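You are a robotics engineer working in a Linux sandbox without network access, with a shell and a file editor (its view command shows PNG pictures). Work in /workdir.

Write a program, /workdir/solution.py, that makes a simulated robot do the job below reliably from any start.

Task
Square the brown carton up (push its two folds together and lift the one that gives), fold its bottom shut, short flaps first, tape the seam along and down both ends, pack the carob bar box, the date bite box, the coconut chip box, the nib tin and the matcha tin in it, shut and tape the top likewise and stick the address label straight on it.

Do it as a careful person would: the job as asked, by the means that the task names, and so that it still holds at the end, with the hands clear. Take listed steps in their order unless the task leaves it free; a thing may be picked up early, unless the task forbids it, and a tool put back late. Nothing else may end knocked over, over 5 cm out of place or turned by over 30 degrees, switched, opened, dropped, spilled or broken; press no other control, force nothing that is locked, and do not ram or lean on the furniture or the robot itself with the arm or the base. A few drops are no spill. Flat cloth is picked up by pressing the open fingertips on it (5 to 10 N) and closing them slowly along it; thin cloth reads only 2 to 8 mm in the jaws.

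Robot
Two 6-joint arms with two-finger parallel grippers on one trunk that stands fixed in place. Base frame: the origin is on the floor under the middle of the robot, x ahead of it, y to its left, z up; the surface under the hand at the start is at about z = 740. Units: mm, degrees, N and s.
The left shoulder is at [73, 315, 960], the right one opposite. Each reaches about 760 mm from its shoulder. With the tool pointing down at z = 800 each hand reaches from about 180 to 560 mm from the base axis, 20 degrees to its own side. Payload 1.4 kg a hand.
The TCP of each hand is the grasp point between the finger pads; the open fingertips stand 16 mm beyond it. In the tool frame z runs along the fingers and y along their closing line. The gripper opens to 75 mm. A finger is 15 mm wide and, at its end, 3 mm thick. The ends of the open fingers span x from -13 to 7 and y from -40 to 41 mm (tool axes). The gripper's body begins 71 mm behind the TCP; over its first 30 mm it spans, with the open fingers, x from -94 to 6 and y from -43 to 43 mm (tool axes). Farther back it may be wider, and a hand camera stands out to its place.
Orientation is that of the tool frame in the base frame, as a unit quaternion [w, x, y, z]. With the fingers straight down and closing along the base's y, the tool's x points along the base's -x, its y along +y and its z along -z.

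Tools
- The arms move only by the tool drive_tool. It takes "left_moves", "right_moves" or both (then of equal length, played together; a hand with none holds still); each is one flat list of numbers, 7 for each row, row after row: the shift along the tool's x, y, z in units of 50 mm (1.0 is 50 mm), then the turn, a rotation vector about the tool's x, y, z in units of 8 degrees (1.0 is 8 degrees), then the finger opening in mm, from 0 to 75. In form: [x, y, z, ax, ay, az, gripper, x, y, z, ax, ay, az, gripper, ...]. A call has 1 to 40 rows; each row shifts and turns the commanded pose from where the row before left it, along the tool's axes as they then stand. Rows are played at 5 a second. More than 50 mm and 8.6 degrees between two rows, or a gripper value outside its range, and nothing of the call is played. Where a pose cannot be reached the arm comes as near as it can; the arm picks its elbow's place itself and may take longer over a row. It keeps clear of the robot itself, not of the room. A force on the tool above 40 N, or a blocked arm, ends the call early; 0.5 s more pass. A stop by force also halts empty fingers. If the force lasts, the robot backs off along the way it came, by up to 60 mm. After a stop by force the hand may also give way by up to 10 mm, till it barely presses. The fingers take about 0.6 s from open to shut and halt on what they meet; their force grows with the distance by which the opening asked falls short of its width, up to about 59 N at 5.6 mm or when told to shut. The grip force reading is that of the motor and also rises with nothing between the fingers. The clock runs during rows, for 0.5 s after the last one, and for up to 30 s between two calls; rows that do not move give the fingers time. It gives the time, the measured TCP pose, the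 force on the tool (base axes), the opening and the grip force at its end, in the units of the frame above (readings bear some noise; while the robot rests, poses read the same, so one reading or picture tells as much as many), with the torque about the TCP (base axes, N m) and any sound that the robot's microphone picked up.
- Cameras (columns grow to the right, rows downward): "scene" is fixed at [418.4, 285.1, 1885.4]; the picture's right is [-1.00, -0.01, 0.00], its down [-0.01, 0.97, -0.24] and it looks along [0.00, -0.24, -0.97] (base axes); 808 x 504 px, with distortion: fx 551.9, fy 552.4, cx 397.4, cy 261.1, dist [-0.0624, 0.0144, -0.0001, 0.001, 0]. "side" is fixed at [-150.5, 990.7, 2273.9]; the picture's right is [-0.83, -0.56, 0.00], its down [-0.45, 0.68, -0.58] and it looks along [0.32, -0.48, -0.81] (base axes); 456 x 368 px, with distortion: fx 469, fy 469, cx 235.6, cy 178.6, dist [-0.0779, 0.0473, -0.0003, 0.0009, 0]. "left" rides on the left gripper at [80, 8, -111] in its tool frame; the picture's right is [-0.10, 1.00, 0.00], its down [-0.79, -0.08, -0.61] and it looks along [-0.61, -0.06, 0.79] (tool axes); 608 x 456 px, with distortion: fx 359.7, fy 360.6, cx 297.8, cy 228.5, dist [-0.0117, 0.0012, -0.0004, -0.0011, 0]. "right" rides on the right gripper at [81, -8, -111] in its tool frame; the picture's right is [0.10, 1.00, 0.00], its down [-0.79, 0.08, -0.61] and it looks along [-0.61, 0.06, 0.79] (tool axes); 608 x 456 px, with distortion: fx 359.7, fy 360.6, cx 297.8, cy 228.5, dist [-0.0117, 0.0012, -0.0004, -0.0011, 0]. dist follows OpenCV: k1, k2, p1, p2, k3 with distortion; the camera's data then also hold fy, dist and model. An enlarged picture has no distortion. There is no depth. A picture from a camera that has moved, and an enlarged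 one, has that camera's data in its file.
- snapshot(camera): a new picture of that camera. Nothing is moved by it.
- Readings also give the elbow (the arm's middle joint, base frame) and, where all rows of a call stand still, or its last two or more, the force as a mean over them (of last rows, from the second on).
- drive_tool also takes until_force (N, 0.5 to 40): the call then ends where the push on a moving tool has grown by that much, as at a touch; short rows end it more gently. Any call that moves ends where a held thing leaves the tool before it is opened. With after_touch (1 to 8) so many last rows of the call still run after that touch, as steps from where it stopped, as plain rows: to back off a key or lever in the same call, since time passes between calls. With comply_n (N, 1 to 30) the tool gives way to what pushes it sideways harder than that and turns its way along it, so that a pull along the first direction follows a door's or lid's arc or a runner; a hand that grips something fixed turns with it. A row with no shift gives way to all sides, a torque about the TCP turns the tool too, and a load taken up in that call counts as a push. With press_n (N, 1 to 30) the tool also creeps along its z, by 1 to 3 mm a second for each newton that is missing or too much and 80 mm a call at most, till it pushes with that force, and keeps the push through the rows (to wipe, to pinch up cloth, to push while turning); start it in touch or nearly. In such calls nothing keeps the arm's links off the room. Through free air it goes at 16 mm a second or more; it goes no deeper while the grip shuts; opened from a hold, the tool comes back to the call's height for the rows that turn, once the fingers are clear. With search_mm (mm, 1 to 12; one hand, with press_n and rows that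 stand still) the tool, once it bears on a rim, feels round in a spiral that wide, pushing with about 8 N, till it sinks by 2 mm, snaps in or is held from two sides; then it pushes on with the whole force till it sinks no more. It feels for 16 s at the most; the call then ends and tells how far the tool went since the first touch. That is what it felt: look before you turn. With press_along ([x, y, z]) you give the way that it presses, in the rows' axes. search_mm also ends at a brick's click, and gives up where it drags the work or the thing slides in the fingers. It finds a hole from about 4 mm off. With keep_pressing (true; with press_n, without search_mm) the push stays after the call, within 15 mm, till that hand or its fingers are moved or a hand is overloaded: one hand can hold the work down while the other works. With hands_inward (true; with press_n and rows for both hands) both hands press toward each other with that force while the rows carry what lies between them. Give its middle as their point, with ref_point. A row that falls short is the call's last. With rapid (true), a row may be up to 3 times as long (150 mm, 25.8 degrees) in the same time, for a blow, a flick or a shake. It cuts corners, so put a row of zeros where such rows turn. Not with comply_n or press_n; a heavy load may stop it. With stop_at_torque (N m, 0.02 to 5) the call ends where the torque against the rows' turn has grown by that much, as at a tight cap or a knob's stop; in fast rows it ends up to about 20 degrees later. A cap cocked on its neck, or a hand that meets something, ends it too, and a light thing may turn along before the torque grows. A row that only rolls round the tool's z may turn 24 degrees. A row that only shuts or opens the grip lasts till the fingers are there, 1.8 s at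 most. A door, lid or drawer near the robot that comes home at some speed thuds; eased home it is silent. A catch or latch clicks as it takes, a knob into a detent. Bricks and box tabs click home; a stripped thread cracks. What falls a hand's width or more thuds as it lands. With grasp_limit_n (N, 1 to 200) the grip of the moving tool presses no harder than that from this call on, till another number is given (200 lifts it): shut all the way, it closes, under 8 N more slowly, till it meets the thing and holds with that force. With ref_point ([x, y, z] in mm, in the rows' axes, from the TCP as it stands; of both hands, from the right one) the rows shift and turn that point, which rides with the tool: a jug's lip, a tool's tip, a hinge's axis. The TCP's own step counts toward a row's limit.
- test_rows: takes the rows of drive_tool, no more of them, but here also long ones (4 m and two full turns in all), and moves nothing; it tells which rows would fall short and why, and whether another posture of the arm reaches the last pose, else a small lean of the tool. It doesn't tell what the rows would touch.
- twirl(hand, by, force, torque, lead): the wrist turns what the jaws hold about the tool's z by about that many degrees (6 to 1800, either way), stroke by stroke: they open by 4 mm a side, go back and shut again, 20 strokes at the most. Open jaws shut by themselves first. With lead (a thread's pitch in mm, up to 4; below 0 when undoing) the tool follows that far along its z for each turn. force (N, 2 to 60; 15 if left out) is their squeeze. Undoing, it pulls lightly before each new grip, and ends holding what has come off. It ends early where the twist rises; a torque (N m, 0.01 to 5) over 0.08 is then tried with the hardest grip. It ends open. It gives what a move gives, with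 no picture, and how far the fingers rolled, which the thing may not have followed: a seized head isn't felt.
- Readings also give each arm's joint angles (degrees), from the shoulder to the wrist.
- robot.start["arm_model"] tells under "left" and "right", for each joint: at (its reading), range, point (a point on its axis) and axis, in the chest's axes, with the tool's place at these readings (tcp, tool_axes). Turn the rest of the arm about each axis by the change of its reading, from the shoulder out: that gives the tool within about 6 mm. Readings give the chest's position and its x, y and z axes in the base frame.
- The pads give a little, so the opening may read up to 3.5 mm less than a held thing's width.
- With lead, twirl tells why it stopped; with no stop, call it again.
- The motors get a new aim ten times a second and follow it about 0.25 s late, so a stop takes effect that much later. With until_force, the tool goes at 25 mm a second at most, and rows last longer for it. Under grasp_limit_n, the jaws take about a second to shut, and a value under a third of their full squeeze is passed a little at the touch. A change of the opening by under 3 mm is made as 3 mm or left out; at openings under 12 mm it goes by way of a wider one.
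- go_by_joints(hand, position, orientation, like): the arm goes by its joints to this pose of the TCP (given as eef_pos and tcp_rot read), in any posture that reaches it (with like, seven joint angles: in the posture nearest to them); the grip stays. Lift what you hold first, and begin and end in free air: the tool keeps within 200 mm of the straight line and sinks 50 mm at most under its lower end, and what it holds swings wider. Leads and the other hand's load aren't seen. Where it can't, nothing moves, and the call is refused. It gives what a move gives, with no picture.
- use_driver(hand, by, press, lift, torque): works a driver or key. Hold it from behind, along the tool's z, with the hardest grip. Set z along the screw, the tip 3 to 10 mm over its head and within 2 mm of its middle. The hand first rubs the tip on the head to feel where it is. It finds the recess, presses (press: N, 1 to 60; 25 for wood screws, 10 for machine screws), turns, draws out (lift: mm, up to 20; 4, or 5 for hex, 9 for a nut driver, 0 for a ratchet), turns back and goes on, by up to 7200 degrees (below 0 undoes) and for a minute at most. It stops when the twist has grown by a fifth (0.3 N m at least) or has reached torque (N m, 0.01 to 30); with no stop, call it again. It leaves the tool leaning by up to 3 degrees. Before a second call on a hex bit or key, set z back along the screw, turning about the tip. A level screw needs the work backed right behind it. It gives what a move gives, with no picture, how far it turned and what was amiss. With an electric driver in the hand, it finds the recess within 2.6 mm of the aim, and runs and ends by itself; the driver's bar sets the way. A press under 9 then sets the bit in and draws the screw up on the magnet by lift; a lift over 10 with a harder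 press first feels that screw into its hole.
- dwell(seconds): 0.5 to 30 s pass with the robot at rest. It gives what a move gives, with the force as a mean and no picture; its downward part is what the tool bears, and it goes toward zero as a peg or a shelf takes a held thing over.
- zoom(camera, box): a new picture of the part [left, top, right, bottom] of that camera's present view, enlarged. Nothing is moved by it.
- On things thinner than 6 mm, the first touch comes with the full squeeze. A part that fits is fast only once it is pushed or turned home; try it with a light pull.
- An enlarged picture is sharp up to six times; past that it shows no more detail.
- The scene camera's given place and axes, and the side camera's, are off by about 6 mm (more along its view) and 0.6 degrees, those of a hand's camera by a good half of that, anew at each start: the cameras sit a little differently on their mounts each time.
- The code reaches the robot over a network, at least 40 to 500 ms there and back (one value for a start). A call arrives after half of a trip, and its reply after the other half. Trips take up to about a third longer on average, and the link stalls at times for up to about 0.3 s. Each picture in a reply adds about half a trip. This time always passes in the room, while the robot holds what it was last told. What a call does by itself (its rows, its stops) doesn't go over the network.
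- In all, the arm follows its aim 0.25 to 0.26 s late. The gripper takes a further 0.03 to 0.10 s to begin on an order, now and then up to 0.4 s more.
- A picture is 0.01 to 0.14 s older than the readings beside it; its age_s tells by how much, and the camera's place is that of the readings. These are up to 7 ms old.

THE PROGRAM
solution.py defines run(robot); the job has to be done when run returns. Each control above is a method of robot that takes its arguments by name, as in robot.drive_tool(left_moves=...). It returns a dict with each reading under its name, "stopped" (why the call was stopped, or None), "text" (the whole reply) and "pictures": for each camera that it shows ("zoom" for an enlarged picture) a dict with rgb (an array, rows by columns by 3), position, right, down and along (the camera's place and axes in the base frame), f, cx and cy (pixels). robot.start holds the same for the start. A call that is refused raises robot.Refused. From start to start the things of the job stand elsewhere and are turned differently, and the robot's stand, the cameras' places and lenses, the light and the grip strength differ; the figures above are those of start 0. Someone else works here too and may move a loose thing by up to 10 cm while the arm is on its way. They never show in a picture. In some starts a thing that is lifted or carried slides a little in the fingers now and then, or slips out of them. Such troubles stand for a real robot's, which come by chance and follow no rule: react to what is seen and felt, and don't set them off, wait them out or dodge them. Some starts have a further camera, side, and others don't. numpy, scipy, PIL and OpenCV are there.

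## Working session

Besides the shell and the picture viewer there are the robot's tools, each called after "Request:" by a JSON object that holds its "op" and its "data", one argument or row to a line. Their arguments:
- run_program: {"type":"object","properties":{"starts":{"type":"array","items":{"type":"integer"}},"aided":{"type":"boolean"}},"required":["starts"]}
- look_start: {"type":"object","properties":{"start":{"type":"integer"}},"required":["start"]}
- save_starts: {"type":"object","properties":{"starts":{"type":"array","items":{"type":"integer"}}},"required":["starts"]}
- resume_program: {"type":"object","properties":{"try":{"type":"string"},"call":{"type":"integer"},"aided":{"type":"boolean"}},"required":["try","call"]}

Start 0 reads:
time_s: 0.0
left_eef_pos: [256.7, 587.2, 954.0]
left_tcp_rot: [0.0, -0.004, 1.0, 0.004]
left_wrist_force: [-0.5, -0.4, 0.1]
left_ft_torque: [0.01, 0.0, 0.01]
left_gripper_width: 75.0
left_finger_force: 0.1
left_joint angles: [-49.9, 22.6, 0.0, 83.3, 73.7, 90.4, -49.4]
left_elbow: [138.1, 393.0, 1204.1]
right_eef_pos: [267.3, -57.5, 955.7]
right_tcp_rot: [0.004, -0.007, 1.0, -0.003]
right_wrist_force: [0.0, 0.8, -0.4]
right_ft_torque: [-0.01, -0.02, 0.0]
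right_gripper_width: 75.0
right_finger_force: 0.0
right_joint angles: [44.3, 16.9, 0.0, 90.5, 72.3, 90.6, 43.5]
right_elbow: [129.1, -231.9, 1212.9]
chest position: [0.2, 0.0, 959.9]
chest axes: [[1.0, 0.0, 0.0], [0.0, 1.0, 0.0], [0.0, 0.0, 1.0]]
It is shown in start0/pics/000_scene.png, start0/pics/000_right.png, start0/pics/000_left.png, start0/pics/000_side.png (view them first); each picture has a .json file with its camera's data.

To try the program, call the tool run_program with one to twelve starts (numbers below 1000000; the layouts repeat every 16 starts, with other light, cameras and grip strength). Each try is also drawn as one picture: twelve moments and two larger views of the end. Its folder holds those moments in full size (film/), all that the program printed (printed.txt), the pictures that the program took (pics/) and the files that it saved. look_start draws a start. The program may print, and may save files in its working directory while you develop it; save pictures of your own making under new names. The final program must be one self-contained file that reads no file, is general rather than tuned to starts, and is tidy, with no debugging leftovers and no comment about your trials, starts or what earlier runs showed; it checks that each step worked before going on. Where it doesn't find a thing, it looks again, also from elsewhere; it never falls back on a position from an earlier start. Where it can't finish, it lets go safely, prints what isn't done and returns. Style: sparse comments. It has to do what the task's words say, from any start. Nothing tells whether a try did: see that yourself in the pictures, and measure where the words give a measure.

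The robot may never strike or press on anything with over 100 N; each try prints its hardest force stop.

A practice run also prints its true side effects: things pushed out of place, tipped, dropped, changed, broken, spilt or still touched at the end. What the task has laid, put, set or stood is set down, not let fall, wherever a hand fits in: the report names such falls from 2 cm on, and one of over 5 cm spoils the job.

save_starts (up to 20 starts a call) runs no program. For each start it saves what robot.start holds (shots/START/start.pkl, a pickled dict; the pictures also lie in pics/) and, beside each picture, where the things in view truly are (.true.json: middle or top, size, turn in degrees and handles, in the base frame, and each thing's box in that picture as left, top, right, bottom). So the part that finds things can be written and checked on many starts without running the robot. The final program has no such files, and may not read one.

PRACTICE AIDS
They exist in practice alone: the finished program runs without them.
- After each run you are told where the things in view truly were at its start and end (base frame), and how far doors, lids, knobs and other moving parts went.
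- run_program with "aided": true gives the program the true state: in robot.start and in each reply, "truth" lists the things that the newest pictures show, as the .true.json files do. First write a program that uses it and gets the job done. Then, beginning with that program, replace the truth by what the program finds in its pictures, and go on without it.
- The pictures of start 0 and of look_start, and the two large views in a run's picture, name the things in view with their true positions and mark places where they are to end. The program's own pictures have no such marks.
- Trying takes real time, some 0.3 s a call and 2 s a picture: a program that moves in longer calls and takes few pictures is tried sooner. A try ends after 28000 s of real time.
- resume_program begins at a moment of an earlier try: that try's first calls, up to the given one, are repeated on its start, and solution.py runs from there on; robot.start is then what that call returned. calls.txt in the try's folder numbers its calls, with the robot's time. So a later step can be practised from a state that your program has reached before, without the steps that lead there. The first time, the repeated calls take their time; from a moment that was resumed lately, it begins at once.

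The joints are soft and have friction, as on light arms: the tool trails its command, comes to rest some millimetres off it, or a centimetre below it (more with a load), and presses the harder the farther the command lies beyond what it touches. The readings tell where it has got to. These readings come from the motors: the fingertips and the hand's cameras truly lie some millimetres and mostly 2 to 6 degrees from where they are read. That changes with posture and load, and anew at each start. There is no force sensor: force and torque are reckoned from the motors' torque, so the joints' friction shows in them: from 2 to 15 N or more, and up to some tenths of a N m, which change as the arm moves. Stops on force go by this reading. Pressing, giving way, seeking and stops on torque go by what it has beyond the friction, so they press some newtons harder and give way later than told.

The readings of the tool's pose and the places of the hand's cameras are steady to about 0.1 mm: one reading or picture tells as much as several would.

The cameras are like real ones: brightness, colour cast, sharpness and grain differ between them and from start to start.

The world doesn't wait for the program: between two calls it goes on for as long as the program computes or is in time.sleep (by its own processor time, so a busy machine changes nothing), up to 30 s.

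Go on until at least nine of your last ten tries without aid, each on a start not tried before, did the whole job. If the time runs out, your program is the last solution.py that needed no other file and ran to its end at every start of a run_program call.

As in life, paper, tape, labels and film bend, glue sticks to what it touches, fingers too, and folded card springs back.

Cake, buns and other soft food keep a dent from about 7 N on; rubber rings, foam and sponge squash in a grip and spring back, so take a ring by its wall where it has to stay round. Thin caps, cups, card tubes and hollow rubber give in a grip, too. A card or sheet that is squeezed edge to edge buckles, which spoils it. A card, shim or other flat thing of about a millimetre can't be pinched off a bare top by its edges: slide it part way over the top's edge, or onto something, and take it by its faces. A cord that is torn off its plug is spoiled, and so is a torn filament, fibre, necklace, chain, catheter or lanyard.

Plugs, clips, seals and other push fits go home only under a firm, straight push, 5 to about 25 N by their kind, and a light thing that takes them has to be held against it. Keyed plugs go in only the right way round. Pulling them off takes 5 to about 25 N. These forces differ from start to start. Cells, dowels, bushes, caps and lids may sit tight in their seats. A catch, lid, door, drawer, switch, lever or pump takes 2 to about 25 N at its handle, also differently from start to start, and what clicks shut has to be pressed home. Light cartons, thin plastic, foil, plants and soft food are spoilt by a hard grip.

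```bash
cd /workdir; ls -laR . | head -50; cat start0/pics/*.json; nproc; free -g; python3 -V
```

```text
.:
total 16
drwxr-xr-x  4 agent agent 4096 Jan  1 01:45 .
drwxr-xr-x 22 root  root  4096 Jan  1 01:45 ..
drwxr-xr-x  2 agent agent 4096 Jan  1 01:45 pics
drwxr-xr-x  3 agent agent 4096 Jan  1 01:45 start0

./pics:
total 8
drwxr-xr-x 2 agent agent 4096 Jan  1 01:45 .
drwxr-xr-x 4 agent agent 4096 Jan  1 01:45 ..

./start0:
total 12
drwxr-xr-x 3 agent agent 4096 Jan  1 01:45 .
drwxr-xr-x 4 agent agent 4096 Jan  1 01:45 ..
drwxr-xr-x 2 agent agent 4096 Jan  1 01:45 pics

./start0/pics:
total 1544
drwxr-xr-x 2 agent agent   4096 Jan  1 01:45 .
drwxr-xr-x 3 agent agent   4096 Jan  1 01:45 ..
-rw-r--r-- 1 agent agent    276 Jan  1  1970 000_left.json
-rw-r--r-- 1 agent agent 319947 Jan  1  1970 000_left.png
-rw-r--r-- 1 agent agent    274 Jan  1  1970 000_right.json
-rw-r--r-- 1 agent agent 333440 Jan  1  1970 000_right.png
-rw-r--r-- 1 agent agent    275 Jan  1  1970 000_scene.json
-rw-r--r-- 1 agent agent 632686 Jan  1  1970 000_scene.png
-rw-r--r-- 1 agent agent    277 Jan  1  1970 000_side.json
-rw-r--r-- 1 agent agent 258286 Jan  1  1970 000_side.png
{"position": [175.5, 593.0, 1064.9], "right": [0.0875, 0.9961, 0.0071], "down": [0.7883, -0.0736, 0.6108], "along": [0.609, -0.0479, -0.7917], "f": 359.7, "cx": 297.8, "cy": 228.5, "fy": 360.6, "dist": [-0.0117, 0.0012, -0.0004, -0.0011, 0], "model": "radial", "age_s": 0.041}{"position": [185.1, -66.6, 1065.6], "right": [-0.1121, 0.9937, -0.0069], "down": [0.78, 0.0923, 0.6189], "along": [0.6156, 0.064, -0.7855], "f": 359.7, "cx": 297.8, "cy": 228.5, "fy": 360.6, "dist": [-0.0117, 0.0012, -0.0004, -0.0011, 0], "model": "radial", "age_s": 0.048}{"position": [418.4, 285.1, 1885.4], "right": [-0.9999, -0.0108, 0.0], "down":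 [-0.0105, 0.9704, -0.2413], "along": [0.0026, -0.2413, -0.9705], "f": 551.9, "cx": 397.4, "cy": 261.1, "fy": 552.4, "dist": [-0.0624, 0.0144, -0.0001, 0.001, 0], "model": "radial", "age_s": 0.057}{"position": [-150.5, 990.7, 2273.9], "right": [-0.8294, -0.5586, 0.0], "down": [-0.4548, 0.6753, -0.5807], "along": [0.3244, -0.4816, -0.8141], "f": 469.0, "cx": 235.6, "cy": 178.6, "fy": 469.0, "dist": [-0.0779, 0.0473, -0.0003, 0.0009, 0], "model": "radial", "age_s": 0.117}2
               total        used        free      shared  buff/cache   available
Mem:               3           0           3           0           0           3
Swap:              0           0           0
Python 3.13.15
```

View /workdir/start0/pics/000_scene.png

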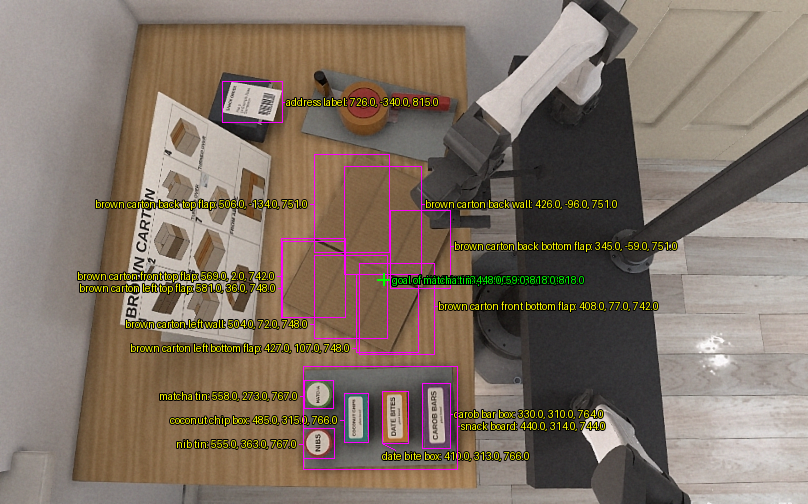

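View /workdir/start0/pics/000_right.png

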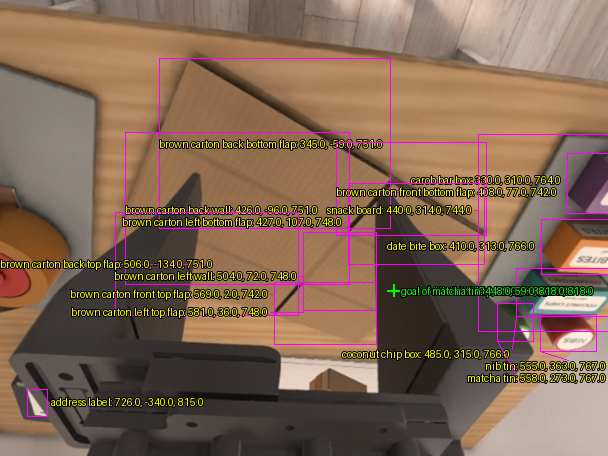

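View /workdir/start0/pics/000_left.png

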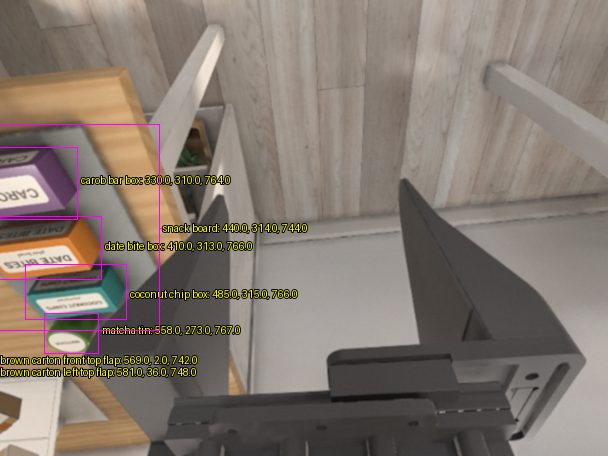

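View /workdir/start0/pics/000_side.png

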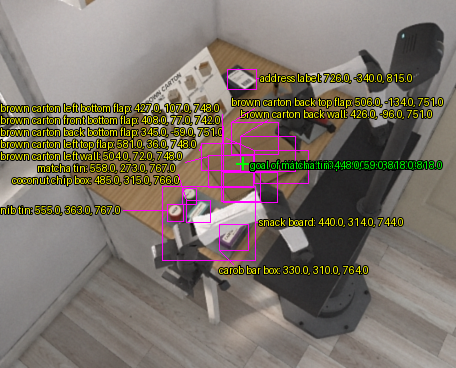

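Request:
{"op": "save_starts", "data": {
  "starts": [0,1,2,3,4,5,6,7,8,9,10,11,12,13,14,15]
}}

```text
shots/0: start.pkl, pics/000_scene.true.json, pics/000_right.true.json, pics/000_left.true.json, pics/000_side.true.json
shots/1: start.pkl, pics/000_scene.true.json, pics/000_right.true.json, pics/000_left.true.json, pics/000_side.true.json
shots/2: start.pkl, pics/000_scene.true.json, pics/000_right.true.json, pics/000_left.true.json, pics/000_side.true.json
shots/3: start.pkl, pics/000_scene.true.json, pics/000_right.true.json, pics/000_left.true.json, pics/000_side.true.json
shots/4: start.pkl, pics/000_scene.true.json, pics/000_right.true.json, pics/000_left.true.json, pics/000_side.true.json
shots/5: start.pkl, pics/000_scene.true.json, pics/000_right.true.json, pics/000_left.true.json, pics/000_side.true.json
shots/6: start.pkl, pics/000_scene.true.json, pics/000_right.true.json, pics/000_left.true.json, pics/000_side.true.json
shots/7: start.pkl, pics/000_scene.true.json, pics/000_right.true.json, pics/000_left.true.json, pics/000_side.true.json
shots/8: start.pkl, pics/000_scene.true.json, pics/000_right.true.json, pics/000_left.true.json, pics/000_side.true.json
shots/9: start.pkl, pics/000_scene.true.json, pics/000_right.true.json, pics/000_left.true.json, pics/000_side.true.json
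shots/10: start.pkl, pics/000_scene.true.json, pics/000_right.true.json, pics/000_left.true.json, pics/000_side.true.json
shots/11: start.pkl, pics/000_scene.true.json, pics/000_right.true.json, pics/000_left.true.json, pics/000_side.true.json
shots/12: start.pkl, pics/000_scene.true.json, pics/000_right.true.json, pics/000_left.true.json, pics/000_side.true.json
shots/13: start.pkl, pics/000_scene.true.json, pics/000_right.true.json, pics/000_left.true.json, pics/000_side.true.json
shots/14: start.pkl, pics/000_scene.true.json, pics/000_right.true.json, pics/000_left.true.json, pics/000_side.true.json
shots/15: start.pkl, pics/000_scene.true.json, pics/000_right.true.json, pics/000_left.true.json, pics/000_side.true.json
```

```bash
cd /workdir; ls -R shots | head -40; cat shots/0/pics/*scene*.true.json; pip list 2>/dev/null
```

```text
shots:
0
1
10
11
12
13
14
15
2
3
4
5
6
7
8
9

shots/0:
pics
start.pkl

shots/0/pics:
000_left.json
000_left.png
000_left.true.json
000_right.json
000_right.png
000_right.true.json
000_scene.json
000_scene.png
000_scene.true.json
000_side.json
000_side.png
000_side.true.json

shots/1:
pics
start.pkl

{"time_s": 0.0, "things": [{"name": "carob bar box", "centre": [330.0, 310.0, 764.0], "size": [120.0, 50.0, 32.0], "yaw": -88.0, "tilt": 0, "foot_top_z": [748.0, 780.0], "box": [422, 383, 450, 448]}, {"name": "brown carton inside", "top": [448.0, 59.0, 818.0], "size": [208.0, 138.0], "yaw": -115.0}, {"name": "date bite box", "centre": [410.0, 313.0, 766.0], "size": [95.0, 48.0, 36.0], "yaw": -88.0, "tilt": 0, "foot_top_z": [748.0, 784.0], "box": [382, 391, 408, 443]}, {"name": "coconut chip box", "centre": [485.0, 315.0, 766.0], "size": [90.0, 45.0, 36.0], "yaw": -88.0, "tilt": 0, "foot_top_z": [748.0, 784.0], "box": [344, 393, 368, 442]},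 {"name": "nib tin", "centre": [555.0, 363.0, 767.0], "size": [54.0, 54.0, 38.0], "yaw": -88.0, "tilt": 0, "foot_top_z": [748.0, 786.0], "box": [303, 428, 334, 458]}, {"name": "matcha tin", "centre": [558.0, 273.0, 767.0], "size": [54.0, 54.0, 38.0], "yaw": -88.0, "tilt": 0, "foot_top_z": [748.0, 786.0], "box": [304, 380, 333, 408]}, {"name": "address label", "centre": [726.0, -340.0, 815.0], "size": [76.0, 114.0, 0.0], "yaw": -100.0, "tilt": 0, "foot_top_z": [814.0, 816.0], "box": [222, 81, 282, 122]}, {"name": "brown carton back bottom flap", "centre": [345.0, -59.0, 751.0], "handles": [[303.0, -79.0, 751.0]], "moves": "turns", "axis": [-0.42, -0.91, 0.0], "pivot": [380.0, -75.0, 751.0], "now": 0.0, "shut_open": [90.0, 0.0], "box": [390, 210, 450, 288]}, {"name": "brown carton back wall", "centre": [426.0, -96.0, 751.0], "moves": "turns", "axis": [-0.91, 0.42, 0.0], "pivot": [379.0, -196.0, 749.0], "now": 178.0, "shut_open": [90.0, 0.0], "box": [344, 166, 421, 274]}, {"name": "brown carton front bottom flap", "centre": [408.0, 77.0, 742.0], "handles": [[396.0, 122.0, 742.0]], "moves": "turns", "axis": [0.42, 0.91, 0.0], "pivot": [443.0, 61.0, 742.0], "now": 0.0, "shut_open": [90.0, 0.0], "box": [359, 263, 434, 354]}, {"name": "brown carton left bottom flap", "centre": [427.0, 107.0, 748.0], "handles": [[389.0, 98.0, 749.0]], "moves": "turns", "axis": [-0.42, -0.91, 0.03], "pivot": [461.0, 91.0, 748.0], "now": 0.0, "shut_open": [90.0, 0.0], "box": [356, 274, 418, 352]}, {"name": "brown carton back top flap", "centre": [506.0, -134.0, 751.0], "handles": [[533.0, -146.0, 751.0]], "moves": "turns", "axis": [0.42, 0.91, 0.0], "pivot": [472.0, -118.0, 751.0], "now": 0.0, "shut_open": [90.0, 0.0], "box": [314, 154, 389, 252]}, {"name": "brown carton left wall", "centre": [504.0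, 72.0, 748.0], "moves": "turns", "axis": [-0.91, 0.42, 0.0], "pivot": [472.0, 4.0, 749.0], "now": 2.0, "shut_open": [90.0, 0.0], "box": [314, 255, 387, 338]}, {"name": "brown carton front top flap", "centre": [569.0, 2.0, 742.0], "handles": [[596.0, -10.0, 742.0]], "moves": "turns", "axis": [-0.42, -0.91, 0.0], "pivot": [535.0, 18.0, 742.0], "now": 0.0, "shut_open": [90.0, 0.0], "box": [281, 238, 345, 317]}, {"name": "brown carton left top flap", "centre": [581.0, 36.0, 748.0], "handles": [[608.0, 23.0, 748.0]], "moves": "turns", "axis": [0.42, 0.91, -0.03], "pivot": [546.0, 52.0, 748.0], "now": 0.0, "shut_open": [90.0, 0.0], "box": [282, 241, 345, 317]}, {"name": "snack board", "centre": [440.0, 314.0, 744.0], "size": [190.0, 300.0, 8.0], "yaw": -88.0, "tilt": 0, "foot_top_z": [740.0, 748.0], "box": [303, 366, 457, 469]}]}
```

```bash
cd /workdir; python3 -c "
import pickle,json
s=pickle.load(open('shots/0/start.pkl','rb'))
for k,v in s.items():
    if k=='pictures':
        for c,p in v.items(): print(c,{a:(b if a!='rgb' else b.shape) for a,b in p.items()})
    else: print(k,json.dumps(v,default=str))
"
python3 -c "
import numpy,scipy,cv2,PIL;print(numpy.__version__,scipy.__version__,cv2.__version__,PIL.__version__)
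import pkgutil;print([m.name for m in pkgutil.iter_modules() if 'site-packages' in str(m.module_finder)])"
python3 -c "
from PIL import Image
ims=[Image.open(f'shots/{i}/pics/000_scene.png') for i in range(16)]
for k in range(4):
    W=Image.new('RGB',(808*2,504*2))
    for j in range(4): W.paste(ims[k*4+j],((j%2)*808,(j//2)*504))
    W.save(f'pics/m{k}.png')
"; which gcc g++ cc
```

```text
stopped null
text "time_s: 0.0\nleft_eef_pos: [256.7, 587.2, 954.0]\nleft_tcp_rot: [0.0, -0.004, 1.0, 0.004]\nleft_wrist_force: [-0.5, -0.4, 0.1]\nleft_ft_torque: [0.01, 0.0, 0.01]\nleft_gripper_width: 75.0\nleft_finger_force: 0.1\nleft_joint angles: [-49.9, 22.6, 0.0, 83.3, 73.7, 90.4, -49.4]\nleft_elbow: [138.1, 393.0, 1204.1]\nright_eef_pos: [267.3, -57.5, 955.7]\nright_tcp_rot: [0.004, -0.007, 1.0, -0.003]\nright_wrist_force: [0.0, 0.8, -0.4]\nright_ft_torque: [-0.01, -0.02, 0.0]\nright_gripper_width: 75.0\nright_finger_force: 0.0\nright_joint angles: [44.3, 16.9, 0.0, 90.5, 72.3, 90.6, 43.5]\nright_elbow: [129.1, -231.9, 1212.9]\nchest position: [0.2, 0.0, 959.9]\nchest axes: [[1.0, 0.0, 0.0], [0.0, 1.0, 0.0], [0.0, 0.0, 1.0]]"
time_s 0.0
left_eef_pos [256.7, 587.2, 954.0]
left_tcp_rot [0.0, -0.004, 1.0, 0.004]
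left_wrist_force [-0.5, -0.4, 0.1]
left_ft_torque [0.01, 0.0, 0.01]
left_gripper_width 75.0
left_finger_force 0.1
left_joint angles [-49.9, 22.6, 0.0, 83.3, 73.7, 90.4, -49.4]
left_elbow [138.1, 393.0, 1204.1]
right_eef_pos [267.3, -57.5, 955.7]
right_tcp_rot [0.004, -0.007, 1.0, -0.003]
right_wrist_force [0.0, 0.8, -0.4]
right_ft_torque [-0.01, -0.02, 0.0]
right_gripper_width 75.0
right_finger_force 0.0
right_joint angles [44.3, 16.9, 0.0, 90.5, 72.3, 90.6, 43.5]
right_elbow [129.1, -231.9, 1212.9]
chest position [0.2, 0.0, 959.9]
chest axes [[1.0, 0.0, 0.0], [0.0, 1.0, 0.0], [0.0, 0.0, 1.0]]
scene {'position': array([ 418.4,  285.1, 1885.4]), 'right': array([-0.9999, -0.0108,  0.    ]), 'down': array([-0.0105,  0.9704, -0.2413]), 'along': array([ 0.0026, -0.2413, -0.9705]), 'f': 551.9, 'cx': 397.4, 'cy': 261.1, 'fy': 552.4, 'dist': array([-0.0624,  0.0144, -0.0001,  0.001 ,  0.    ]), 'model': 'radial', 'age_s': 0.057, 'rgb': (504, 808, 3)}
right {'position': array([ 185.1,  -66.6, 1065.6]), 'right': array([-0.1121,  0.9937, -0.0069]), 'down': array([0.78  , 0.0923, 0.6189]), 'along': array([ 0.6156,  0.064 , -0.7855]), 'f': 359.7, 'cx': 297.8, 'cy': 228.5, 'fy': 360.6, 'dist': array([-0.0117,  0.0012, -0.0004, -0.0011,  0.    ]), 'model': 'radial', 'age_s': 0.048, 'rgb': (456, 608, 3)}
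left {'position': array([ 175.5,  593. , 1064.9]), 'right': array([0.0875, 0.9961, 0.0071]), 'down': array([ 0.7883, -0.0736,  0.6108]), 'along': array([ 0.609 , -0.0479, -0.7917]), 'f': 359.7, 'cx': 297.8, 'cy': 228.5, 'fy': 360.6, 'dist': array([-0.0117,  0.0012, -0.0004, -0.0011,  0.    ]), 'model': 'radial', 'age_s': 0.041, 'rgb': (456, 608, 3)}
side {'position': array([-150.5,  990.7, 2273.9]), 'right': array([-0.8294, -0.5586,  0.    ]), 'down': array([-0.4548,  0.6753, -0.5807]), 'along': array([ 0.3244, -0.4816, -0.8141]), 'f': 469.0, 'cx': 235.6, 'cy': 178.6, 'fy': 469.0, 'dist': array([-0.0779,  0.0473, -0.0003,  0.0009,  0.    ]), 'model': 'radial', 'age_s': 0.117, 'rgb': (368, 456, 3)}
arm_model {"left": {"at": [-49.91, 22.6, 0.0, 83.3, 73.73, 90.36, -49.42], "range": [[-148.0, 173.0], [-88.0, 118.0], [0.0, 0.0], [2.0, 175.0], [-88.0, 88.0], [2.0, 178.0], [-118.0, 118.0]], "point": [[60.0, 300.0, -40.9], [72.9, 315.3, 0.0], [72.9, 315.3, 0.0], [138.2, 392.9, 243.7], [300.6, 585.7, 234.3], [326.3, 616.3, 160.6], [300.8, 586.4, 125.0]], "axis": [[0.0, 0.0, -1.0], [-0.7651, 0.644, 0.0], [0.0, 0.0, 0.0], [-0.7651, 0.644, 0.0], [-0.7651, 0.644, 0.0], [0.644, 0.765, 0.0064], [0.0006, -0.0089, 1.0]], "slides": [false, false, false, false, false, false, false], "tcp": [256.7, 587.2, -6.0], "tool_axes": [[-1.0, -0.0087, 0.0006], [-0.0087, 0.9999, 0.009], [-0.0006, 0.0089, -1.0]]}, "right": {"at": [44.31, 16.93, 0.0, 90.5, 72.34, 90.56, 43.54], "range": [[-148.0, 173.0], [-88.0, 118.0], [0.0, 0.0], [2.0, 175.0], [-88.0, 88.0], [2.0, 178.0], [-118.0, 118.0]], "point": [[60.0, -300.0, -40.9], [74.3, -286.0, 0.0], [74.3, -286.0, 0.0], [129.3, -232.3, 252.6], [309.4, -56.5, 236.4], [337.9, -28.7, 162.6], [310.0, -56.4, 127.1]], "axis": [[0.0, 0.0, 1.0], [-0.6985, 0.7156, 0.0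], [0.0, 0.0, 0.0], [-0.6985, 0.7156, 0.0], [-0.6985, 0.7156, 0.0], [-0.7156, -0.6985, -0.0039], [0.0096, -0.0042, -0.9999]], "slides": [false, false, false, false, false, false, false], "tcp": [267.3, -57.6, -4.3], "tool_axes": [[-0.9999, -0.0135, -0.0096], [-0.0134, 0.9999, -0.0044], [0.0096, -0.0042, -0.9999]]}}
2.3.5 1.16.1 4.12.0 12.3.0
['OpenGL', 'PIL', 'absl', 'etils', 'fsspec', 'glfw', 'importlib_resources', 'mujoco', 'numpy', 'scipy', 'typing_extensions', 'zipp']which: no gcc in (/usr/local/sbin:/usr/local/bin:/usr/sbin:/usr/bin:/sbin:/bin)
which: no g++ in (/usr/local/sbin:/usr/local/bin:/usr/sbin:/usr/bin:/sbin:/bin)
which: no cc in (/usr/local/sbin:/usr/local/bin:/usr/sbin:/usr/bin:/sbin:/bin)
```

View /workdir/pics/m0.png

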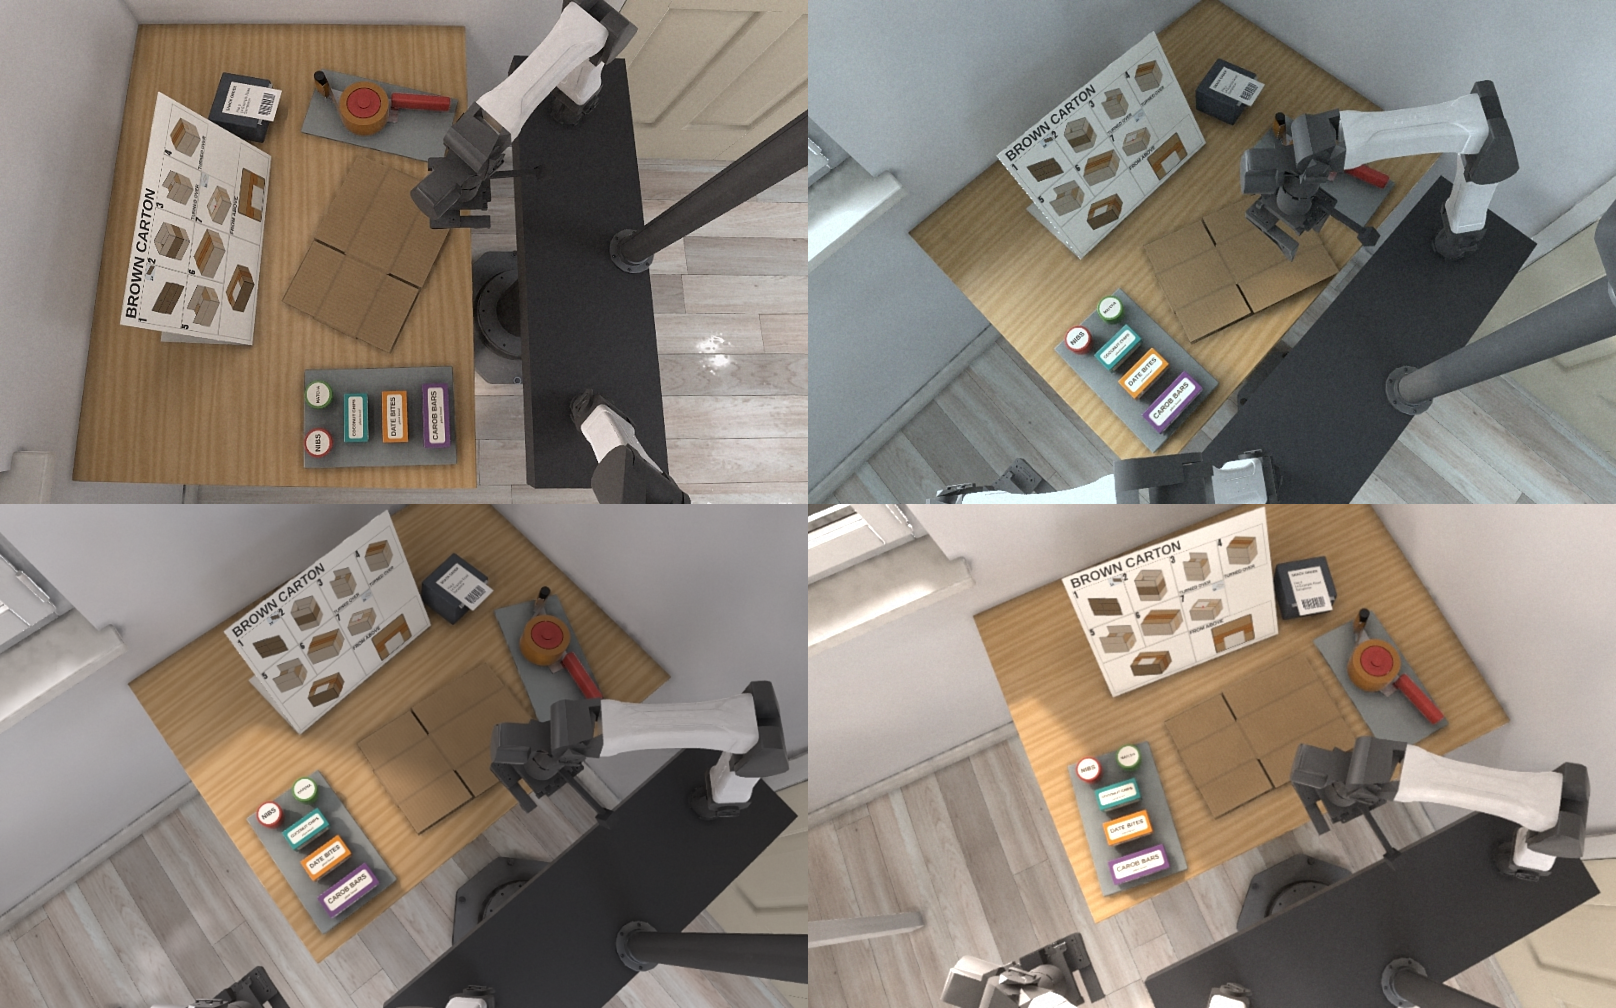

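View /workdir/pics/m1.png

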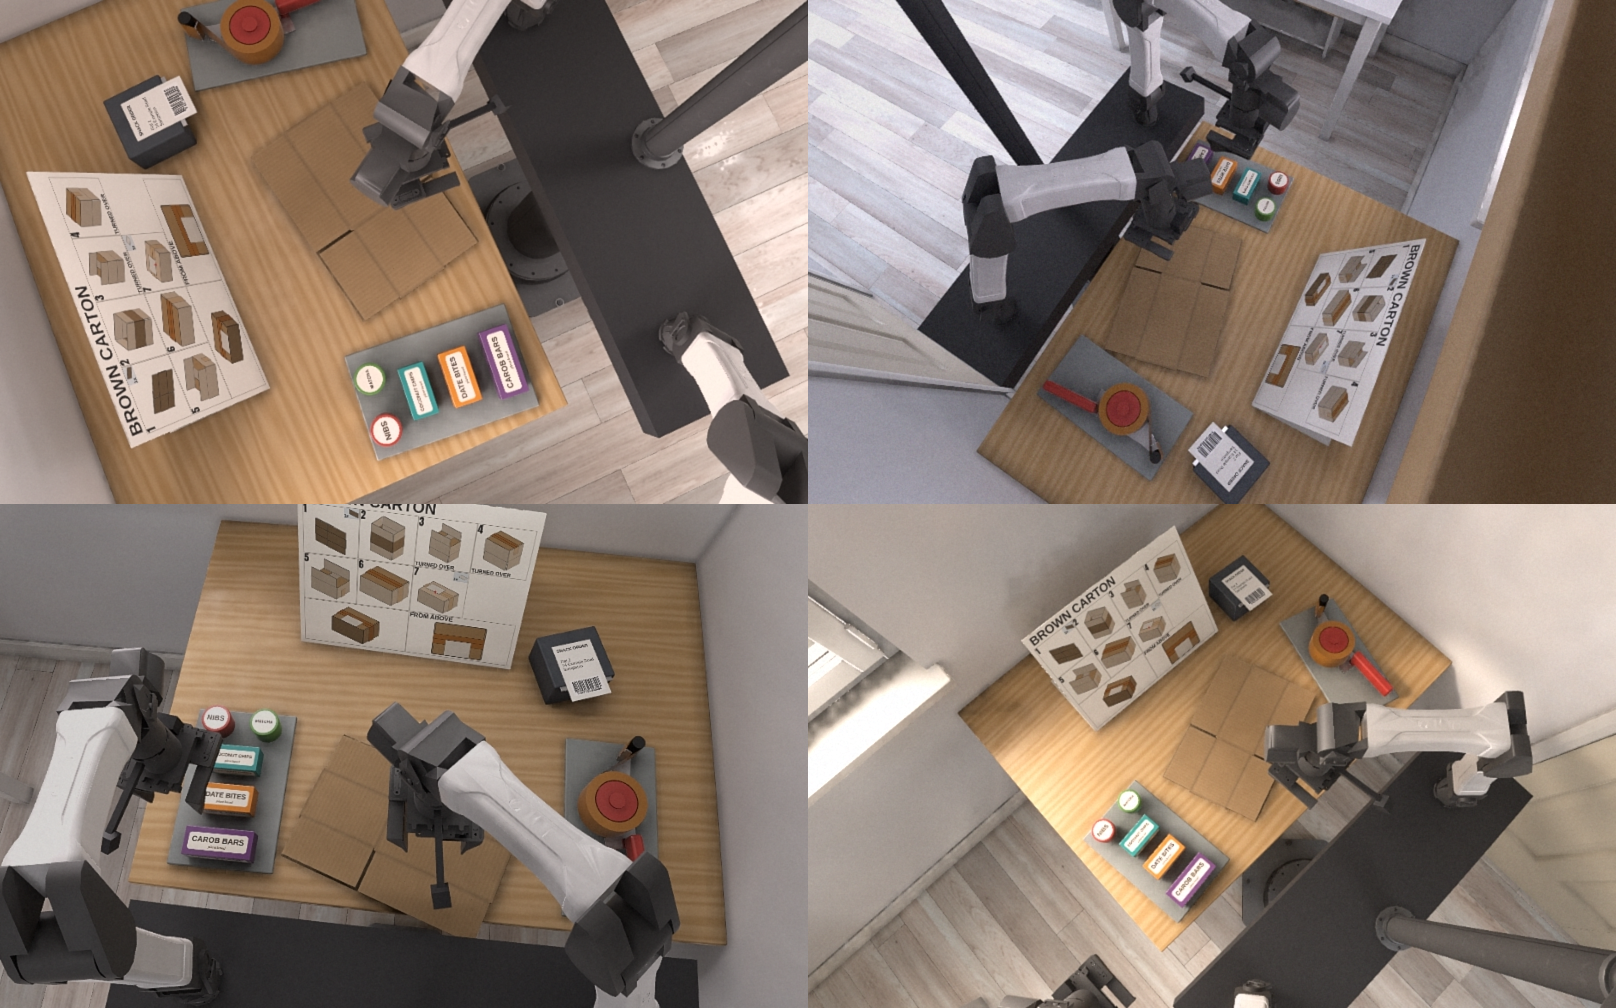

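```bash
cd /workdir; cat > solution.py <<'E'
from PIL import Image
def run(robot):
    print([m for m in dir(robot) if not m.startswith('_')])
    print(robot.start.get('truth'))
    for n,b in dict(a=[250,0,470,200],b=[255,50,360,130],c=[350,30,470,110],d=[280,100,390,190],e=[375,80,480,170],gun=[500,90,650,240],lab=[455,40,545,130],cart=[340,140,560,320]).items():
        r=robot.zoom(camera='scene',box=b)
        p=r['pictures']['zoom']
        print(n,p['rgb'].shape,{k:v for k,v in p.items() if k!='rgb'}, r['text'][:600])
        Image.fromarray(p['rgb']).save(n+'.png')
E
python3 - <<'E'
import json,pickle
for i in range(16):
    th={}
    for c in ['scene','left','right','side']:
        try:
            for t in json.load(open(f'/workdir/shots/{i}/pics/000_{c}.true.json'))['things']: th[t['name']]=t
        except FileNotFoundError: pass
    s=pickle.load(open(f'/workdir/shots/{i}/start.pkl','rb'))
    print(i,list(s['pictures']),s['pictures']['scene']['position'],s['pictures']['scene']['f'],s['chest position'],s['left_eef_pos'],s['right_eef_pos'])
    for n in ['brown carton inside','snack board','address label','carob bar box','nib tin']:
        t=th.get(n)
        if t: print('    ',n,t.get('centre',t.get('top')),t['size'],t['yaw'])
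    print('    ',[n for n in th if 'carton' not in n])
E
```

```text
0 ['scene', 'right', 'left', 'side'] [ 418.4  285.1 1885.4] 551.9 [0.2, 0.0, 959.9] [256.7, 587.2, 954.0] [267.3, -57.5, 955.7]
     brown carton inside [448.0, 59.0, 818.0] [208.0, 138.0] -115.0
     snack board [440.0, 314.0, 744.0] [190.0, 300.0, 8.0] -88.0
     address label [726.0, -340.0, 815.0] [76.0, 114.0, 0.0] -100.0
     carob bar box [330.0, 310.0, 764.0] [120.0, 50.0, 32.0] -88.0
     nib tin [555.0, 363.0, 767.0] [54.0, 54.0, 38.0] -88.0
     ['carob bar box', 'date bite box', 'coconut chip box', 'nib tin', 'matcha tin', 'address label', 'snack board']
1 ['scene', 'right', 'left', 'side'] [ 137.4  362.7 1811.4] 518.9 [0.1, 0.0, 960.1] [247.7, 592.1, 955.1] [269.7, -44.9, 989.0]
     brown carton inside [366.0, 60.0, 818.0] [208.0, 138.0] -111.0
     address label [671.0, -341.0, 815.0] [76.0, 114.0, 0.0] -76.0
     carob bar box [272.0, 303.0, 764.0] [120.0, 50.0, 32.0] -91.0
     nib tin [499.0, 344.0, 767.0] [54.0, 54.0, 38.0] -91.0
     ['carob bar box', 'date bite box', 'coconut chip box', 'nib tin', 'matcha tin', 'address label']
2 ['scene', 'right', 'left', 'side'] [ 258.9  322.2 1839.1] 512.8 [-0.1, 0.0, 960.1] [244.7, 594.1, 955.3] [272.3, -16.2, 956.1]
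     brown carton inside [450.0, 61.0, 818.0] [208.0, 138.0] -95.0
     address label [763.0, -272.0, 815.0] [76.0, 114.0, 0.0] -81.0
     carob bar box [374.0, 361.0, 764.0] [120.0, 50.0, 32.0] -92.0
     nib tin [602.0, 400.0, 767.0] [54.0, 54.0, 38.0] -92.0
     ['carob bar box', 'date bite box', 'coconut chip box', 'nib tin', 'matcha tin', 'address label']
3 ['scene', 'right', 'left', 'side'] [ 277.9  253.6 1840.9] 501.7 [-0.0, 0.1, 959.7] [201.3, 515.8, 1011.0] [269.7, -6.9, 957.1]
     brown carton inside [474.0, 72.0, 818.0] [208.0, 138.0] -88.0
     address label [762.0, -243.0, 815.0] [76.0, 114.0, 0.0] -104.0
     carob bar box [370.0, 363.0, 764.0] [120.0, 50.0, 32.0] -97.0
     nib tin [601.0, 379.0, 767.0] [54.0, 54.0, 38.0] -97.0
     ['carob bar box', 'date bite box', 'coconut chip box', 'nib tin', 'matcha tin', 'address label']
4 ['scene', 'right', 'left', 'side'] [ 487.9  117.5 1889.7] 640.4 [0.0, -0.0, 959.9] [307.7, 541.8, 954.1] [319.3, -95.9, 955.9]
     brown carton inside [377.0, -67.0, 818.0] [208.0, 138.0] -78.0
     address label [706.0, -408.0, 815.0] [76.0, 114.0, 0.0] -86.0
     carob bar box [328.0, 232.0, 764.0] [120.0, 50.0, 32.0] -95.0
     nib tin [558.0, 256.0, 767.0] [54.0, 54.0, 38.0] -95.0
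     ['carob bar box', 'date bite box', 'coconut chip box', 'nib tin', 'matcha tin', 'address label']
5 ['scene', 'right', 'left', 'side'] [ 564.7 -266.6 1740.9] 405.5 [-0.0, 0.1, 960.0] [309.5, 249.1, 998.5] [270.4, -3.8, 956.9]
     brown carton inside [295.0, 13.0, 818.0] [208.0, 138.0] -76.0
     snack board [328.0, 293.0, 744.0] [190.0, 300.0, 8.0] -87.0
     address label [627.0, -322.0, 815.0] [76.0, 114.0, 0.0] -104.0
     carob bar box [219.0, 287.0, 764.0] [120.0, 50.0, 32.0] -87.0
     nib tin [443.0, 345.0, 767.0] [54.0, 54.0, 38.0] -87.0
     ['carob bar box', 'date bite box', 'coconut chip box', 'nib tin', 'matcha tin', 'address label', 'snack board']
6 ['scene', 'right', 'left', 'side'] [ 108.3   23.5 1756.1] 579.7 [-0.1, -0.0, 960.0] [299.3, 359.9, 955.0] [271.5, -8.0, 956.6]
     brown carton inside [318.0, 109.0, 818.0] [208.0, 138.0] -108.0
     snack board [389.0, 343.0, 744.0] [190.0, 300.0, 8.0] -89.0
     address label [659.0, -270.0, 815.0] [76.0, 114.0, 0.0] -70.0
     carob bar box [279.0, 341.0, 764.0] [120.0, 50.0, 32.0] -89.0
     nib tin [505.0, 389.0, 767.0] [54.0, 54.0, 38.0] -89.0
     ['carob bar box', 'date bite box', 'coconut chip box', 'nib tin', 'matcha tin', 'address label', 'snack board']
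7 ['scene', 'right', 'left', 'side'] [ 292.2  213.6 1840. ] 462.8 [-0.0, -0.0, 959.9] [236.7, 492.5, 981.7] [266.5, -57.4, 995.4]
     brown carton inside [425.0, -36.0, 818.0] [208.0, 138.0] -70.0
     snack board [429.0, 253.0, 744.0] [190.0, 300.0, 8.0] -83.0
     address label [753.0, -364.0, 815.0] [76.0, 114.0, 0.0] -94.0
     carob bar box [320.0, 240.0, 764.0] [120.0, 50.0, 32.0] -83.0
     nib tin [540.0, 312.0, 767.0] [54.0, 54.0, 38.0] -83.0
     ['carob bar box', 'date bite box', 'coconut chip box', 'nib tin', 'matcha tin', 'address label', 'snack board']
8 ['scene', 'right', 'left', 'side'] [ 524.3  -90.6 1816.5] 409.9 [-0.1, -0.2, 959.9] [323.1, 228.4, 1018.1] [261.4, -77.2, 982.8]
     brown carton inside [400.0, -28.0, 818.0] [208.0, 138.0] -101.0
     snack board [437.0, 263.0, 744.0] [190.0, 300.0, 8.0] -85.0
     address label [740.0, -357.0, 815.0] [76.0, 114.0, 0.0] -85.0
     carob bar box [327.0, 254.0, 764.0] [120.0, 50.0, 32.0] -85.0
     nib tin [549.0, 318.0, 767.0] [54.0, 54.0, 38.0] -85.0
     ['carob bar box', 'date bite box', 'coconut chip box', 'nib tin', 'matcha tin', 'address label', 'snack board']
9 ['scene', 'right', 'left', 'side'] [ 192.7  286.5 1841.2] 489.2 [0.0, 0.1, 959.9] [284.7, 566.6, 956.3] [266.2, -55.6, 955.9]
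     brown carton inside [352.0, -18.0, 818.0] [208.0, 138.0] -99.0
     address label [749.0, -386.0, 815.0] [76.0, 114.0, 0.0] -64.0
     carob bar box [319.0, 270.0, 764.0] [120.0, 50.0, 32.0] -92.0
     nib tin [547.0, 308.0, 767.0] [54.0, 54.0, 38.0] -92.0
     ['carob bar box', 'date bite box', 'coconut chip box', 'nib tin', 'matcha tin', 'address label']
10 ['scene', 'right', 'left', 'side'] [ -45.3   23.  2081.9] 649.0 [-0.0, 0.0, 959.9] [359.5, 300.1, 955.8] [323.1, -82.1, 956.0]
     brown carton inside [295.0, -30.0, 818.0] [208.0, 138.0] -88.0
     snack board [342.0, 262.0, 744.0] [190.0, 300.0, 8.0] -86.0
     address label [610.0, -352.0, 815.0] [76.0, 114.0, 0.0] -108.0
     carob bar box [232.0, 255.0, 764.0] [120.0, 50.0, 32.0] -86.0
     nib tin [456.0, 314.0, 767.0] [54.0, 54.0, 38.0] -86.0
     ['carob bar box', 'date bite box', 'coconut chip box', 'nib tin', 'matcha tin', 'address label', 'snack board']
11 ['scene', 'right', 'left', 'side'] [ 122.   -94.4 1878. ] 607.2 [0.1, 0.0, 960.0] [314.5, 350.8, 954.2] [264.7, -292.6, 953.7]
     brown carton inside [247.0, -195.0, 818.0] [208.0, 138.0] -156.0
     address label [206.0, -633.0, 815.0] [76.0, 114.0, 0.0] -133.0
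     carob bar box [357.0, 47.0, 764.0] [120.0, 50.0, 32.0] -134.0
     nib tin [551.0, -80.0, 767.0] [54.0, 54.0, 38.0] -134.0
     ['carob bar box', 'date bite box', 'coconut chip box', 'nib tin', 'matcha tin', 'address label']
12 ['scene', 'right', 'left', 'side'] [ 506.6  223.4 1858. ] 617.3 [0.1, -0.1, 960.0] [258.9, 471.5, 984.9] [312.0, -117.5, 992.2]
     brown carton inside [320.0, -129.0, 818.0] [208.0, 138.0] -66.0
     address label [657.0, -430.0, 815.0] [76.0, 114.0, 0.0] -75.0
     carob bar box [236.0, 232.0, 764.0] [120.0, 50.0, 32.0] -89.0
     nib tin [461.0, 283.0, 767.0] [54.0, 54.0, 38.0] -89.0
     ['carob bar box', 'date bite box', 'coconut chip box', 'nib tin', 'matcha tin', 'address label']
13 ['scene', 'right', 'left', 'side'] [ 669.6  165.7 1854.6] 644.8 [0.2, 0.1, 959.9] [244.4, 483.3, 1007.5] [324.5, -76.5, 956.4]
     brown carton inside [415.0, -29.0, 818.0] [208.0, 138.0] -111.0
     address label [721.0, -392.0, 815.0] [76.0, 114.0, 0.0] -62.0
     carob bar box [330.0, 222.0, 764.0] [120.0, 50.0, 32.0] -87.0
     nib tin [554.0, 280.0, 767.0] [54.0, 54.0, 38.0] -87.0
     ['carob bar box', 'date bite box', 'coconut chip box', 'nib tin', 'matcha tin', 'address label']
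14 ['scene', 'right', 'left', 'side'] [ 249.3   92.7 1885.3] 428.7 [-0.0, -0.0, 960.0] [315.8, 347.3, 951.3] [267.5, -352.9, 998.9]
     brown carton inside [233.0, -208.0, 818.0] [208.0, 138.0] -114.0
     address label [230.0, -723.0, 815.0] [76.0, 114.0, 0.0] -146.0
     carob bar box [350.0, 38.0, 764.0] [120.0, 50.0, 32.0] -134.0
     nib tin [544.0, -88.0, 767.0] [54.0, 54.0, 38.0] -134.0
     ['carob bar box', 'date bite box', 'coconut chip box', 'nib tin', 'matcha tin', 'address label']
15 ['scene', 'right', 'left', 'side'] [ 689.  -167.5 1793. ] 419.9 [-0.1, 0.2, 960.2] [321.3, 229.2, 1002.7] [257.7, -82.9, 999.8]
     brown carton inside [388.0, -35.0, 818.0] [208.0, 138.0] 7.0
     snack board [435.0, 262.0, 744.0] [190.0, 300.0, 8.0] -94.0
     address label [726.0, -378.0, 815.0] [76.0, 114.0, 0.0] -107.0
     carob bar box [325.0, 270.0, 764.0] [120.0, 50.0, 32.0] -94.0
     nib tin [555.0, 298.0, 767.0] [54.0, 54.0, 38.0] -94.0
     ['carob bar box', 'date bite box', 'coconut chip box', 'nib tin', 'matcha tin', 'address label', 'snack board']
```

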